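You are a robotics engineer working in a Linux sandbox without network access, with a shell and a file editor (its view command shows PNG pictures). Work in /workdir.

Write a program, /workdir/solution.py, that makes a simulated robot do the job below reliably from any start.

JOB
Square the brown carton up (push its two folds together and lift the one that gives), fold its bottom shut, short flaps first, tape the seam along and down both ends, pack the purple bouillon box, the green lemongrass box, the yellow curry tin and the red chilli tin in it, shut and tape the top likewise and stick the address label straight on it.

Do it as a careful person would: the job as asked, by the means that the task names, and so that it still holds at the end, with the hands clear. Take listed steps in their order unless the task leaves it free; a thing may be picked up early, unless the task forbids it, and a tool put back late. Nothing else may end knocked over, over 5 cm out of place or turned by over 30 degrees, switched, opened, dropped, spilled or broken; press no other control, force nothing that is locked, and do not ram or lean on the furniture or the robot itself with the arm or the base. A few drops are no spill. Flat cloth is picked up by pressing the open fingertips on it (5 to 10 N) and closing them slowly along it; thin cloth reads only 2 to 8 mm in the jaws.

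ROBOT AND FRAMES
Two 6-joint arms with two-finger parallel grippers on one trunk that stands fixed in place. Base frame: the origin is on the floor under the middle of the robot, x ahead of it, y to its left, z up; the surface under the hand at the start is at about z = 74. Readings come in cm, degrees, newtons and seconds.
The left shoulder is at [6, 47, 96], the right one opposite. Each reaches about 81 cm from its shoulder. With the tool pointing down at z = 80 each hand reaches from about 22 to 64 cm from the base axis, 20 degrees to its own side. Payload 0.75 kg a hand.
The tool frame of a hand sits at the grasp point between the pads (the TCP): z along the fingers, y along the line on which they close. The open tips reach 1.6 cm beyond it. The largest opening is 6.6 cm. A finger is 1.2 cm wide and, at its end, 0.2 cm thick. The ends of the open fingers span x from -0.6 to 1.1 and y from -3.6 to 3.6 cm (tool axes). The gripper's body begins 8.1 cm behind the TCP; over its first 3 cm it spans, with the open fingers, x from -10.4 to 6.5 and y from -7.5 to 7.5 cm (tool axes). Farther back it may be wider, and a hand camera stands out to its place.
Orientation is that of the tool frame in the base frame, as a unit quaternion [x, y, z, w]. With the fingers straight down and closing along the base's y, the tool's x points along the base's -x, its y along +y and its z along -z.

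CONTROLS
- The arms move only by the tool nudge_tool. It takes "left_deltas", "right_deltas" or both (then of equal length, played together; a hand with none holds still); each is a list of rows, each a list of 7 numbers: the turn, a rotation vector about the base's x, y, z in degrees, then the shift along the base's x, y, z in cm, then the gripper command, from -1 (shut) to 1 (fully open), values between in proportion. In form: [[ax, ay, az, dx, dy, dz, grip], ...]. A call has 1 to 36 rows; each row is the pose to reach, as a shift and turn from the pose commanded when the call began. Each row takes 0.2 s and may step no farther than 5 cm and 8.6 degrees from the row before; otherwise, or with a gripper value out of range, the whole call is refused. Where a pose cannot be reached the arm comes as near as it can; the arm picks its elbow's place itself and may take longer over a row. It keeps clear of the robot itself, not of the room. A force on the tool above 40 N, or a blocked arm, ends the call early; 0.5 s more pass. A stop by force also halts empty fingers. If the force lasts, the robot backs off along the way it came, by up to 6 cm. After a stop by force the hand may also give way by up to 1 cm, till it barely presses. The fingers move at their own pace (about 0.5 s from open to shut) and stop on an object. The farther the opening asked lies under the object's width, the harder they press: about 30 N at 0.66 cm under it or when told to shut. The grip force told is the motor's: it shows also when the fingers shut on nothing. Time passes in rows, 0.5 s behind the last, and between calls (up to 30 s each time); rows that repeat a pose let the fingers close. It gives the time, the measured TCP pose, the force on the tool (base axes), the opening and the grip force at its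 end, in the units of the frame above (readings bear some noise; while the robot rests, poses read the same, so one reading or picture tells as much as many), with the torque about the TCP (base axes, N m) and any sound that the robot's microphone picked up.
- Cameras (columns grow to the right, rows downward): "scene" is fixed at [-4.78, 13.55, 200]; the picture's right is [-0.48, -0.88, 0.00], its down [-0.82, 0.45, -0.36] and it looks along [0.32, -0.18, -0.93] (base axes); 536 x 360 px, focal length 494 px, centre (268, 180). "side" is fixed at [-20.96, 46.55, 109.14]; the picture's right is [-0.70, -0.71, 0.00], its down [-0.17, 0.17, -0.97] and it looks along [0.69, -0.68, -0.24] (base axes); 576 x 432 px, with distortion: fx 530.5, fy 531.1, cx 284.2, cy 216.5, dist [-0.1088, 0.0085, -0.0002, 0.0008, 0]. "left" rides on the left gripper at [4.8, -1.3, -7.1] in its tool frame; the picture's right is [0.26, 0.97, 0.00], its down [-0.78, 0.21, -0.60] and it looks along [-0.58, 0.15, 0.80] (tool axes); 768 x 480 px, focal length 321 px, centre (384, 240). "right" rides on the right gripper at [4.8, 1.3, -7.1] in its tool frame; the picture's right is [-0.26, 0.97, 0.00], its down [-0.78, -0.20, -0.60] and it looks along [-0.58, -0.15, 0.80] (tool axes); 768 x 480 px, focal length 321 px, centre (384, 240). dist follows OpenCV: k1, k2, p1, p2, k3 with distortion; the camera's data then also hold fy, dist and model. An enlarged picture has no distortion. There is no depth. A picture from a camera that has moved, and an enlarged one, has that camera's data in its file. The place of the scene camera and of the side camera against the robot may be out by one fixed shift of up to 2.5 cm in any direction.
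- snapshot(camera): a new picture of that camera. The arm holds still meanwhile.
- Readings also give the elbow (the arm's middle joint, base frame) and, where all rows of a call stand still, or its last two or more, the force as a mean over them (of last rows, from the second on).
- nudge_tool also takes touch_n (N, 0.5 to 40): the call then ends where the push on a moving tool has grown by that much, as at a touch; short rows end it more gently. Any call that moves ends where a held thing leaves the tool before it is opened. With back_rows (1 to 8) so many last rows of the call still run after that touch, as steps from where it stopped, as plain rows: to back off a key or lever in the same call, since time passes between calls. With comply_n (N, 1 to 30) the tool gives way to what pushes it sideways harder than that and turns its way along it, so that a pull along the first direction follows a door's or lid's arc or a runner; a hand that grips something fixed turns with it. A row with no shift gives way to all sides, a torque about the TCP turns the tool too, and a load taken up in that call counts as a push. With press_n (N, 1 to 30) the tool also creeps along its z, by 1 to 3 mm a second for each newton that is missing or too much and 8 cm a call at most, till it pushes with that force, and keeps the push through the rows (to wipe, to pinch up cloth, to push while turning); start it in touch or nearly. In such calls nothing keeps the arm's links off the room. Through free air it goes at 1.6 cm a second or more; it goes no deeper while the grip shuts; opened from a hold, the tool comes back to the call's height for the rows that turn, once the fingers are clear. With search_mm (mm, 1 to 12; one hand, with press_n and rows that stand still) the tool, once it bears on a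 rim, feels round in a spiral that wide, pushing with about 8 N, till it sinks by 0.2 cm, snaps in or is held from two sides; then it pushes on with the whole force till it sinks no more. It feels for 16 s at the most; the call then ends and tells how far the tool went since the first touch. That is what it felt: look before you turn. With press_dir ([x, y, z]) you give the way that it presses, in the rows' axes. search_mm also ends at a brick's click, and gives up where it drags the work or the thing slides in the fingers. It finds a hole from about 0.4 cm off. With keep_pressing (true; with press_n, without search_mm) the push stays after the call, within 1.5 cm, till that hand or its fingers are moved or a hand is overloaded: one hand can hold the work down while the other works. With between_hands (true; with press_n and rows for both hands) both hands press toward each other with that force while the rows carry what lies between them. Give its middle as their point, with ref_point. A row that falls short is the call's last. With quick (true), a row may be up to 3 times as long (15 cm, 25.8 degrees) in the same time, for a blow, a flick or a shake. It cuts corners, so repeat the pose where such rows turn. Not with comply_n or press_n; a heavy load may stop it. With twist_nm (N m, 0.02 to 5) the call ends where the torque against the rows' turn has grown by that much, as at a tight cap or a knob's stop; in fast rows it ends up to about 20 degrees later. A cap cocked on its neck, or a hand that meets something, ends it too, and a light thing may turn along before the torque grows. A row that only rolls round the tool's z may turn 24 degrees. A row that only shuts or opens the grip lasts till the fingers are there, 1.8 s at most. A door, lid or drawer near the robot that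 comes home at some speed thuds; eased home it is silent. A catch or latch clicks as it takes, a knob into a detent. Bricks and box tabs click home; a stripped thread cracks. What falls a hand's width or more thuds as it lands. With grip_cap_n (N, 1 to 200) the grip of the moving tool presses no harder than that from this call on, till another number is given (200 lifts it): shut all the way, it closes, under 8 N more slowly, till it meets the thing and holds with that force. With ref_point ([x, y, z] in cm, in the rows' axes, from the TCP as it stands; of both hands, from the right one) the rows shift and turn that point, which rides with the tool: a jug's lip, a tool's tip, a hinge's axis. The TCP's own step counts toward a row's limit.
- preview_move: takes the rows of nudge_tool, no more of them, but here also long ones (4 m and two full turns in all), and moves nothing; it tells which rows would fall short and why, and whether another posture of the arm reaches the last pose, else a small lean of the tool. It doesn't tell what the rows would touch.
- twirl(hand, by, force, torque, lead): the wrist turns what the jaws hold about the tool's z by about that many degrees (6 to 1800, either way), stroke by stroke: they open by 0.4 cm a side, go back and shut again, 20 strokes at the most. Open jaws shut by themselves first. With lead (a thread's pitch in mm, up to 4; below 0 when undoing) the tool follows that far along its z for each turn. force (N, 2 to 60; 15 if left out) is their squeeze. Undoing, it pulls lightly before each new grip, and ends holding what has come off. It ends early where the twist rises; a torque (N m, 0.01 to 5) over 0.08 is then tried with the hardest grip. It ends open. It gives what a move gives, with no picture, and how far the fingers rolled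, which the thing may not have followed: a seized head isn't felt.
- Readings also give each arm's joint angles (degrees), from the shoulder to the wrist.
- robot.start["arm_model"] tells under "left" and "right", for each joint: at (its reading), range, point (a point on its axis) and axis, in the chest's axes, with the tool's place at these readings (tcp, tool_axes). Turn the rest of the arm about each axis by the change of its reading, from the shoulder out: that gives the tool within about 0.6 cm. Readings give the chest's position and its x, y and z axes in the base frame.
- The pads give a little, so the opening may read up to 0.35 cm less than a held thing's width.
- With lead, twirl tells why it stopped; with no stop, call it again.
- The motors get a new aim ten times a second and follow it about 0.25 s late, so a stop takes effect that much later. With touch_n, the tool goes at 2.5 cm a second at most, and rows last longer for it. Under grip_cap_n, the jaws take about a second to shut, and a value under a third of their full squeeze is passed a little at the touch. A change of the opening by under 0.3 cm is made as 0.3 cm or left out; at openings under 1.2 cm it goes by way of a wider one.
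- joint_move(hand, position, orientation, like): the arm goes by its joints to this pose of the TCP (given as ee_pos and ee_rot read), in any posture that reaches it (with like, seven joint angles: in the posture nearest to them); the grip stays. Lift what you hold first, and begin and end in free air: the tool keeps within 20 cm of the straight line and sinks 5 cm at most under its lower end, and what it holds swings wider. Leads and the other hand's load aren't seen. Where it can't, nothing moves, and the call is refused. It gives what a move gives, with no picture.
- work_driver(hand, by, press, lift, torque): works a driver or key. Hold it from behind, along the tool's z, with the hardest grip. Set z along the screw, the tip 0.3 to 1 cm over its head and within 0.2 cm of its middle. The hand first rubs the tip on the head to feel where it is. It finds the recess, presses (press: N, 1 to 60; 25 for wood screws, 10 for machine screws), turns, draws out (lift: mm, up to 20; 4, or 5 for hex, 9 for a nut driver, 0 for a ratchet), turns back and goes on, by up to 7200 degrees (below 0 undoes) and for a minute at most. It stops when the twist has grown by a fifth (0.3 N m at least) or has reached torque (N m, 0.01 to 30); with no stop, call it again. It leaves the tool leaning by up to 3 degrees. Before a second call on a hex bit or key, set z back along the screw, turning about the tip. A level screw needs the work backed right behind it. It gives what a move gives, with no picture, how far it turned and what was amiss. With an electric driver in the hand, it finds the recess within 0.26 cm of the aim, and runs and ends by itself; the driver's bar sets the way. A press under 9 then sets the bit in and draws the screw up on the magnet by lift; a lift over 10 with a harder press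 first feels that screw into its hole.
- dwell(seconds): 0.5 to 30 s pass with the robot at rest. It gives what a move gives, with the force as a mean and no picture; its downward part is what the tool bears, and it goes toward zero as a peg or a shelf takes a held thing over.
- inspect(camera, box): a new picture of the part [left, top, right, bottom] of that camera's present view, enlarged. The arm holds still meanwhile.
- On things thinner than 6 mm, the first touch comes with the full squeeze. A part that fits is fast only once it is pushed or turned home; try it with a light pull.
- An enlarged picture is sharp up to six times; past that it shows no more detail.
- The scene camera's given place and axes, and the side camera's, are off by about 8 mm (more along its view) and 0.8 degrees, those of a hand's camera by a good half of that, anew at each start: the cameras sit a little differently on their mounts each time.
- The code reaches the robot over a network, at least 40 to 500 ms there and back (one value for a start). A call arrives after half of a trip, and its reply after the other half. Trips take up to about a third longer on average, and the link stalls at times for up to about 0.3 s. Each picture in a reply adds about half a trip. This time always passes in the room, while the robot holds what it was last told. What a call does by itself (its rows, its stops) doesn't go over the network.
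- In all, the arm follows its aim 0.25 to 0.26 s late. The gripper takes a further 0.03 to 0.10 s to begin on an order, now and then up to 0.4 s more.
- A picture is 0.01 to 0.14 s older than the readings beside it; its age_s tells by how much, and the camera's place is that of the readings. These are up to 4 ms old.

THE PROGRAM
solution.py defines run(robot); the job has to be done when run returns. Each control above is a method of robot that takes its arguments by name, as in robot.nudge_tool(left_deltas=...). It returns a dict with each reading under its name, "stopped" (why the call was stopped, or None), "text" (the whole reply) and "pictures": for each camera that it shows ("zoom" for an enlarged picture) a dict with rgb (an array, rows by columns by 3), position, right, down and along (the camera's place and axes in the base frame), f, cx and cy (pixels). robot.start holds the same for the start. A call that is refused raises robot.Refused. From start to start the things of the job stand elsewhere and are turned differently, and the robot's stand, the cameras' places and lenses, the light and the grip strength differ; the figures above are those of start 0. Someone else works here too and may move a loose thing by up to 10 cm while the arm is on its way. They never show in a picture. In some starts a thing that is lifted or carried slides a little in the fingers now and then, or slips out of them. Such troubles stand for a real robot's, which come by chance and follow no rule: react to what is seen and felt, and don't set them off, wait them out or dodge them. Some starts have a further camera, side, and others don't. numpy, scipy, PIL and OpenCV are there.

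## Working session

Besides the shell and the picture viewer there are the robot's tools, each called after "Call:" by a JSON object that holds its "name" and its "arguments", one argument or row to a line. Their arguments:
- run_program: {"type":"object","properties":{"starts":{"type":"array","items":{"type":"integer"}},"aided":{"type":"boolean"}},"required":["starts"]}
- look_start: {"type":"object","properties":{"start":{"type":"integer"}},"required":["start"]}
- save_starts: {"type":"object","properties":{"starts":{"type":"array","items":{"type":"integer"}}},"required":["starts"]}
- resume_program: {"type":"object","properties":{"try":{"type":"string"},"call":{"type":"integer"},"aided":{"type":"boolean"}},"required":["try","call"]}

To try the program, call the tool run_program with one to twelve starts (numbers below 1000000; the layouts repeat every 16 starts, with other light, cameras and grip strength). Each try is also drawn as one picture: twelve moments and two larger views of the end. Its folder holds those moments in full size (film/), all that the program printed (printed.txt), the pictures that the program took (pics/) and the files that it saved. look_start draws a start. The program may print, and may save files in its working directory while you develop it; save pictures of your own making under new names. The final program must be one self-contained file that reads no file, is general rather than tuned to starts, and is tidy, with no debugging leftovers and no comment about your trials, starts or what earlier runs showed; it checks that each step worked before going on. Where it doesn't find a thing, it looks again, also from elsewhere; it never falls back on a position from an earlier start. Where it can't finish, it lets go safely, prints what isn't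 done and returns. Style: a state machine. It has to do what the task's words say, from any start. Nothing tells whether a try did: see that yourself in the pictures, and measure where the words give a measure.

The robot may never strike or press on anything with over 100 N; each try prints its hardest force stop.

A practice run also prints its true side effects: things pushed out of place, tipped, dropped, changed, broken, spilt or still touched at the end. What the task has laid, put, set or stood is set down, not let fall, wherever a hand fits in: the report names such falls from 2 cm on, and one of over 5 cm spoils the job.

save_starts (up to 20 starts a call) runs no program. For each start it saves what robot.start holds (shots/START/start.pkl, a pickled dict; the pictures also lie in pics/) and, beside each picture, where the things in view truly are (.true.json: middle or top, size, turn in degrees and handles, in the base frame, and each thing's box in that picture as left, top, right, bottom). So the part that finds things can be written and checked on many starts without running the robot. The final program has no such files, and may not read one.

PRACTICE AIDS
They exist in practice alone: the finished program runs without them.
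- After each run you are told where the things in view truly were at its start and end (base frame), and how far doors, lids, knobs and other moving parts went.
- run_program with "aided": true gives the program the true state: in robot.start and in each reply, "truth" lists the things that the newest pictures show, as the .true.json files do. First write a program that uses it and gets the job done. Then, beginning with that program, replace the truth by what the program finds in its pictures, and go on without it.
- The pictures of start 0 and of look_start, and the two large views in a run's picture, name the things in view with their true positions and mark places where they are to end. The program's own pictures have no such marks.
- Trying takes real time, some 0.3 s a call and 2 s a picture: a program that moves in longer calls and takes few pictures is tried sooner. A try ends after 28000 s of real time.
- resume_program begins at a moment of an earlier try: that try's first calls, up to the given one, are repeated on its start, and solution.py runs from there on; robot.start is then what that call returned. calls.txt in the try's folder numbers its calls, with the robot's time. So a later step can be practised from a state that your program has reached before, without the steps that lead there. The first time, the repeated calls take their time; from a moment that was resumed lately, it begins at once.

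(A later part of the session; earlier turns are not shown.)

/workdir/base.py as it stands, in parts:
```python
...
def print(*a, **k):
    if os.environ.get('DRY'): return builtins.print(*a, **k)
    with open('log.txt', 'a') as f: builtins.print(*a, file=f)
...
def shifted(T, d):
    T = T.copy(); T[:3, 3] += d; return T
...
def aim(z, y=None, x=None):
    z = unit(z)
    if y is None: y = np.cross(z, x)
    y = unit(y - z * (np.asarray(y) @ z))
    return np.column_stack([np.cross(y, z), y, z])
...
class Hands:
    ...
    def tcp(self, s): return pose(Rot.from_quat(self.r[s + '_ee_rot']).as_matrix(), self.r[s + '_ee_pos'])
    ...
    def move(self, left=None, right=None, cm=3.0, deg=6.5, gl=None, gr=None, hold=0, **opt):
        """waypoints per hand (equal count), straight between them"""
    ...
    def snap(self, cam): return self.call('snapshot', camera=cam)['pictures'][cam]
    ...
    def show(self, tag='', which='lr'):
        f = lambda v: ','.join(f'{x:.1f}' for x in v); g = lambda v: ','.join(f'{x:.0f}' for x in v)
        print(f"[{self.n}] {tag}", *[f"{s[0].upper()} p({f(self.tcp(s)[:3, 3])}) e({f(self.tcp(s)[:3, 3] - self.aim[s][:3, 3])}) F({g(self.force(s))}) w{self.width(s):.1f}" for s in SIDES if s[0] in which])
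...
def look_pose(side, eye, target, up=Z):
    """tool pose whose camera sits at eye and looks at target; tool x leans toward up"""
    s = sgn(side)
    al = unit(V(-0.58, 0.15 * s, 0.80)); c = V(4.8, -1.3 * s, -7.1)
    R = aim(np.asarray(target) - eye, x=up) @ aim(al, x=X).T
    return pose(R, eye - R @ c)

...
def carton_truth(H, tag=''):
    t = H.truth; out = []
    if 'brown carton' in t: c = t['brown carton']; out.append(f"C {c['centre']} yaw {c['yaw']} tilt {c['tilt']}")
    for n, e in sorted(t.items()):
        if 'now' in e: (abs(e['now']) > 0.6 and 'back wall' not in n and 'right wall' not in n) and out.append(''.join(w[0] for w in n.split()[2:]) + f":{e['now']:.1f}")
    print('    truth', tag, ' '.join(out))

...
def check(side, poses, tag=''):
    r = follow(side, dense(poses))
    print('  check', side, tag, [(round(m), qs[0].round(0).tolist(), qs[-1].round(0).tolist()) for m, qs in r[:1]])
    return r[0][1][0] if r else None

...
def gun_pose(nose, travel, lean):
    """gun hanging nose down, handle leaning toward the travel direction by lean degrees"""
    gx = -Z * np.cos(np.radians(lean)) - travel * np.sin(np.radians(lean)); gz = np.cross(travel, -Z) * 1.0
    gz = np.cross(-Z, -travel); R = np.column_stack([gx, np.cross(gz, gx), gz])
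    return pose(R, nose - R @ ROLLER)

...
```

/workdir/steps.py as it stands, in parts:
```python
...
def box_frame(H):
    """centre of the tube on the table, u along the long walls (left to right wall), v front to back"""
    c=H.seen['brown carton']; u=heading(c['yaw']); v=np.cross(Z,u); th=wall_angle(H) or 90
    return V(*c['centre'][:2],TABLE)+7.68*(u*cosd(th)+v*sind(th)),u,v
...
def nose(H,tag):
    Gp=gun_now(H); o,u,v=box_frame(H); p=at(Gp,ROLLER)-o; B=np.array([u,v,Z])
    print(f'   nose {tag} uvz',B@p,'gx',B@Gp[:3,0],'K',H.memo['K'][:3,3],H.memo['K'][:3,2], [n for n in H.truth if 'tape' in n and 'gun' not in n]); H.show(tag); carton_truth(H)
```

View /workdir/tmp/m.png

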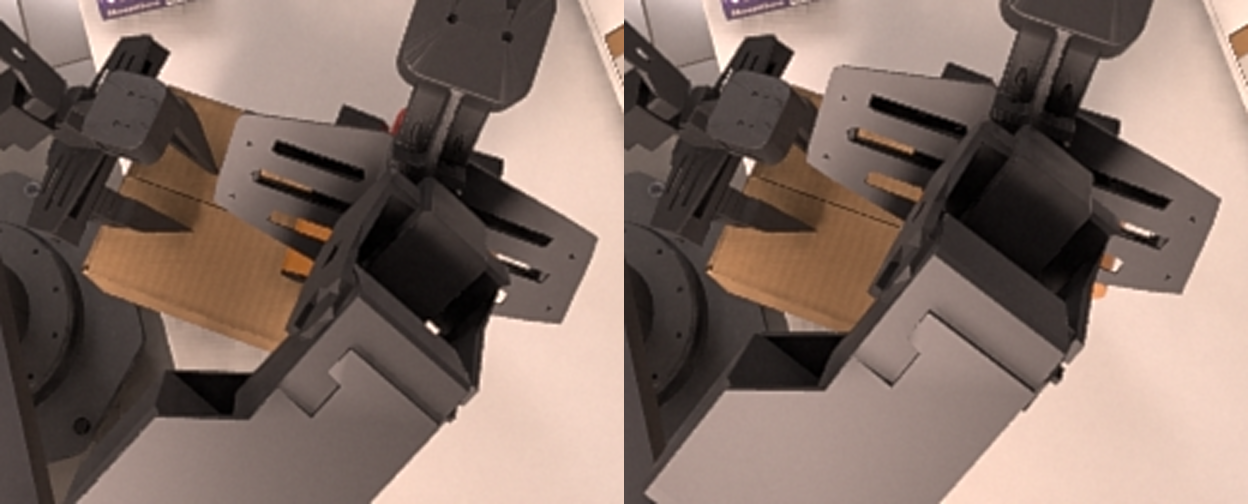

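```bash
cd /workdir
cat > solution.py <<'E'
import sys; sys.path.insert(0,'/workdir')
from steps import *
def run(robot):
    H=Hands(robot); o,u,v=box_frame(H); top=18.05
    N=lambda s,z,lean=0: gun_pose(o+u*s+v*0.4+Z*(top+z),-u,lean)@H.memo['K']
    check('right',[H.tcp('right'),N(3,1),N(-13,1,0),N(-14,-4,0),N(-14,-4,40)])
    H.move(right=N(3,0.5),cm=1,hold=1,free=False); nose(H,'press')
    H.move(right=N(1,0.5),cm=0.6,hold=1,free=False); H.snap('left')
    H.move(left=shifted(H.aim['left'],Z*7),cm=1.5,hold=1,free=False); H.show('L up'); carton_truth(H); H.snap('left')
    eye=o-u*22+v*20+Z*26; P=look_pose('left',eye,o-u*10+Z*16,up=-Z)
    H.move(left=[shifted(H.aim['left'],-u*6+v*8),P]); H.snap('left')
    H.move(right=N(-9.5,0.5),cm=1,hold=1,free=False); nose(H,'end'); H.snap('left')
    H.move(right=N(-13,1.2),cm=0.6,hold=1,free=False); nose(H,'past'); H.snap('left')
    H.move(right=N(-14.5,1.5),cm=0.6,hold=1,free=False); H.show('past'); carton_truth(H); print(H.r['text'][:1500])
E
python3 dry.py 8@183.2 2>&1 | head
```

```text
  check right  [(40, [30.0, 11.0, 51.0, 14.0, 86.0, -18.0], [93.0, 21.0, 68.0, -50.0, 84.0, 30.0])]
dry ok
```

Call:
{"name": "resume_program", "arguments": {
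  "try": "060_start24",
  "call": 86,
  "aided": true
}}

```text
start 24: the program ran to its end; ended at 203 s after 15 calls; force stops 0; side effects: kit gun is still touched; picture: runs/061_start24/film.png
truly, at the start (base frame, cm): brown carton middle [43.1, -2.4, 74.2], turned -76.0 degrees; purple bouillon box middle [36.5, 14.4, 75.6], turned 177.0 degrees; brown carton inside top [38.8, -3.4, 81.8], turned -76.0 degrees; green lemongrass box middle [39.8, 23.9, 75.7], turned 159.0 degrees; yellow curry tin middle [52.4, 16.5, 75.9], turned -108.0 degrees; red chilli tin middle [52.5, 27.1, 75.8], turned 156.0 degrees; address label middle [62.8, 21.5, 81.5], turned -105.0 degrees; brown carton left bottom flap middle [34.1, -1.0, 74.8], turned to 0.0 degrees (shut 90.0, open 0.0); brown carton front bottom flap middle [34.5, -4.5, 74.2], turned to 0.0 degrees (shut 90.0, open 0.0); brown carton back bottom flap middle [38.0, -19.0, 75.1], turned to 0.0 degrees (shut 90.0, open 0.0); brown carton left wall middle [42.3, 1.0, 74.8], turned to 2.0 degrees (shut 90.0, open 0.0); brown carton back wall middle [46.6, -17.0, 75.1], turned to 178.0 degrees (shut 90.0, open 0.0); brown carton right bottom flap middle [39.2, -22.4, 74.4], turned to -0.0 degrees (shut 90.0, open 0.0); brown carton right wall middle [47.5, -20.4, 74.4], turned to 2.0 degrees (shut 90.0, open 0.0); brown carton left top flap middle [50.6, 3.0, 74.8], turned to 0.0 degrees (shut 90.0, open 0.0); brown carton front top flap middle [51.8, -0.3, 74.2], turned to 0.0 degrees (shut 90.0, open 0.0)
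truly, at the end (base frame, cm): brown carton middle [35.0, -20.5, 86.6], turned -37.0 degrees; purple bouillon box middle [36.5, 14.4, 75.6], turned 177.0 degrees; brown carton inside top [39.6, -14.4, 91.1], turned -37.0 degrees; green lemongrass box middle [39.8, 23.9, 75.7], turned 159.0 degrees; yellow curry tin middle [52.4, 16.5, 75.9], turned -108.0 degrees; red chilli tin middle [52.5, 27.1, 75.8], turned 156.0 degrees; address label middle [62.8, 21.5, 81.5], turned -105.0 degrees; red tape gun middle [32.2, -9.4, 106.9], turned -112.0 degrees; brown carton left bottom flap middle [34.0, -10.2, 91.3], turned to 90.0 degrees (shut 90.0, open 0.0); brown carton left wall middle [31.0, -7.7, 86.6], turned to 87.4 degrees (shut 90.0, open 0.0); brown carton back bottom flap middle [42.5, -11.7, 91.7], turned to 90.3 degrees (shut 90.0, open 0.0); brown carton back wall middle [44.8, -8.7, 86.6], turned to 92.6 degrees (shut 90.0, open 0.0); brown carton left top flap middle [31.0, -7.7, 78.1], turned to -0.1 degrees (shut 90.0, open 0.0); brown carton front bottom flap middle [37.3, -17.4, 91.7], turned to 90.3 degrees (shut 90.0, open 0.0); brown carton back top flap middle [44.8, -8.7, 77.8], turned to 1.5 degrees (shut 90.0, open 0.0); brown carton right bottom flap middle [45.9, -18.9, 91.3], turned to 90.7 degrees (shut 90.0, open 0.0)
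truly, parts that move: brown carton left bottom flap turns from 90 (shut) to 0 (open) degrees: 0 at the start, 0 to 90.4 on the way, 90 at the end; brown carton front bottom flap turns from 90 (shut) to 0 (open) degrees: 0 at the start, 0 to 90.3 on the way, 90.3 at the end; brown carton back bottom flap turns from 90 (shut) to 0 (open) degrees: 0 at the start, 0 to 90.4 on the way, 90.3 at the end; brown carton left wall turns from 90 (shut) to 0 (open) degrees: 2 at the start, 2 to 87.8 on the way, 87.4 at the end; brown carton back wall turns from 90 (shut) to 0 (open) degrees: 178 at the start, 92.2 to 178 on the way, 92.6 at the end; brown carton right bottom flap turns from 90 (shut) to 0 (open) degrees: -0 at the start, -0 to 91.1 on the way, 90.7 at the end; brown carton right wall turns from 90 (shut) to 0 (open) degrees: 2 at the start, 2 to 87.8 on the way, 87.4 at the end; brown carton left top flap turns from 90 (shut) to 0 (open) degrees: 0 at the start, -0.1 to 0 on the way, -0.1 at the end
```

```bash
cd /workdir && cat runs/061_start24/log.txt && ls runs/061_start24/pics && cat solution.py
```

```text
  check right  [(40, [30.0, 11.0, 51.0, 14.0, 86.0, -18.0], [93.0, 21.0, 68.0, -50.0, 84.0, 30.0])]
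   nose press uvz [ 2.83 -0.47 19.02] gx [-0.01 -0.02 -1.  ] K [-11.4   -1.61  -0.58] [ 0.8  -0.02 -0.6 ] []
[92] press L p(34.8,-11.9,93.6) e(0.4,-0.5,3.5) F(-0,0,20) w4.5 R p(45.5,-18.4,118.5) e(-0.0,-0.2,0.4) F(7,3,9) w2.2
    truth  C [35.0, -20.9, 86.5] yaw -37.0 tilt 89 bbf:90.4 fbf:90.0 ftf:12.1 lbf:90.4 lw:87.4 rbf:91.0
[95] L up L p(34.5,-11.2,96.9) e(0.1,0.2,-0.2) F(1,-2,-5) w4.5 R p(43.9,-17.4,118.6) e(0.0,-0.3,0.5) F(7,3,8) w2.2
    truth  C [35.0, -20.9, 86.5] yaw -37.0 tilt 90 bbf:90.3 fbf:90.3 lbf:90.0 lw:87.4 rbf:91.0
   nose end uvz [-9.69  0.16 19.03] gx [-0.01  0.01 -1.  ] K [-11.38  -1.5   -0.63] [ 0.81 -0.01 -0.59] []
[100] end L p(33.6,6.4,96.4) e(0.2,0.1,0.1) F(-4,3,-0) w4.5 R p(35.4,-11.0,118.5) e(-0.1,-0.3,0.4) F(6,6,6) w2.2
    truth  C [34.9, -20.7, 86.6] yaw -37.0 tilt 90 bbf:90.3 btf:2.9 fbf:90.3 lbf:90.0 lw:87.4 rbf:91.0
   nose past uvz [-13.18  -0.61  18.72] gx [-0.01 -0.03 -1.  ] K [-11.37  -1.48  -0.52] [ 0.8  -0.01 -0.6 ] []
[103] past L p(33.6,6.3,96.4) e(0.2,0.1,0.1) F(-4,2,0) w4.5 R p(32.8,-8.6,118.2) e(-0.1,0.1,-0.6) F(-4,-7,-10) w2.2
    truth  C [35.0, -20.5, 86.6] yaw -37.0 tilt 90 bbf:90.3 btf:1.5 fbf:90.3 lbf:90.0 lw:87.4 rbf:90.7
[105] past L p(33.6,6.3,96.4) e(0.2,0.1,0.1) F(-2,2,-0) w4.5 R p(31.5,-7.8,118.3) e(-0.1,0.0,-0.8) F(1,1,-9) w2.2
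    truth  C [35.0, -20.5, 86.6] yaw -37.0 tilt 90 bbf:90.3 btf:1.5 fbf:90.3 lbf:90.0 lw:87.4 rbf:90.7
time_s: 203.2
left_ee_pos: [33.6, 6.33, 96.38]
left_ee_rot: [0.728, 0.625, -0.257, 0.117]
left_wrist_force: [-2.2, 2.4, -0.4]
left_moment: [-0.04, -0.1, 0.07]
left_grip_width: 4.53
left_grip_force: 0.0
left_joint angles: [43.8, 20.1, 0.0, 87.3, 34.4, 65.2, -67.6]
left_elbow: [17.5, 36.0, 122.12]
right_ee_pos: [31.52, -7.83, 118.26]
right_ee_rot: [-0.423, 0.854, 0.14, 0.27]
right_wrist_force: [0.6, 0.6, -8.7]
right_moment: [0.29, -0.04, 0.02]
right_grip_width: 2.16
right_grip_force: 33.0
right_joint angles: [58.0, 1.0, 0.0, 72.2, -2.6, 71.5, 5.3]
right_elbow: [9.38, -41.51, 125.9]
right joints allow a turn about the tool's z of: [170.0, -180.0]
chest position: [-0.0, -0.0, 96.01]
chest axes: [[1.0, 0.0, 0.0], [0.0, 1.0, 0.0], [0.0, 0.0, 1.0]]
115_scene.json
115_scene.png
117_left.json
117_left.png
119_left.json
119_left.png
121_left.json
121_left.png
124_scene.json
124_scene.png
125_left.json
125_left.png
127_scene.json
127_scene.png
128_left.json
128_left.png
import sys; sys.path.insert(0,'/workdir')
from steps import *
def run(robot):
    H=Hands(robot); o,u,v=box_frame(H); top=18.05
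    N=lambda s,z,lean=0: gun_pose(o+u*s+v*0.4+Z*(top+z),-u,lean)@H.memo['K']
    check('right',[H.tcp('right'),N(3,1),N(-13,1,0),N(-14,-4,0),N(-14,-4,40)])
    H.move(right=N(3,0.5),cm=1,hold=1,free=False); nose(H,'press')
    H.move(right=N(1,0.5),cm=0.6,hold=1,free=False); H.snap('left')
    H.move(left=shifted(H.aim['left'],Z*7),cm=1.5,hold=1,free=False); H.show('L up'); carton_truth(H); H.snap('left')
    eye=o-u*22+v*20+Z*26; P=look_pose('left',eye,o-u*10+Z*16,up=-Z)
    H.move(left=[shifted(H.aim['left'],-u*6+v*8),P]); H.snap('left')
    H.move(right=N(-9.5,0.5),cm=1,hold=1,free=False); nose(H,'end'); H.snap('left')
    H.move(right=N(-13,1.2),cm=0.6,hold=1,free=False); nose(H,'past'); H.snap('left')
    H.move(right=N(-14.5,1.5),cm=0.6,hold=1,free=False); H.show('past'); carton_truth(H); print(H.r['text'][:1500])
```

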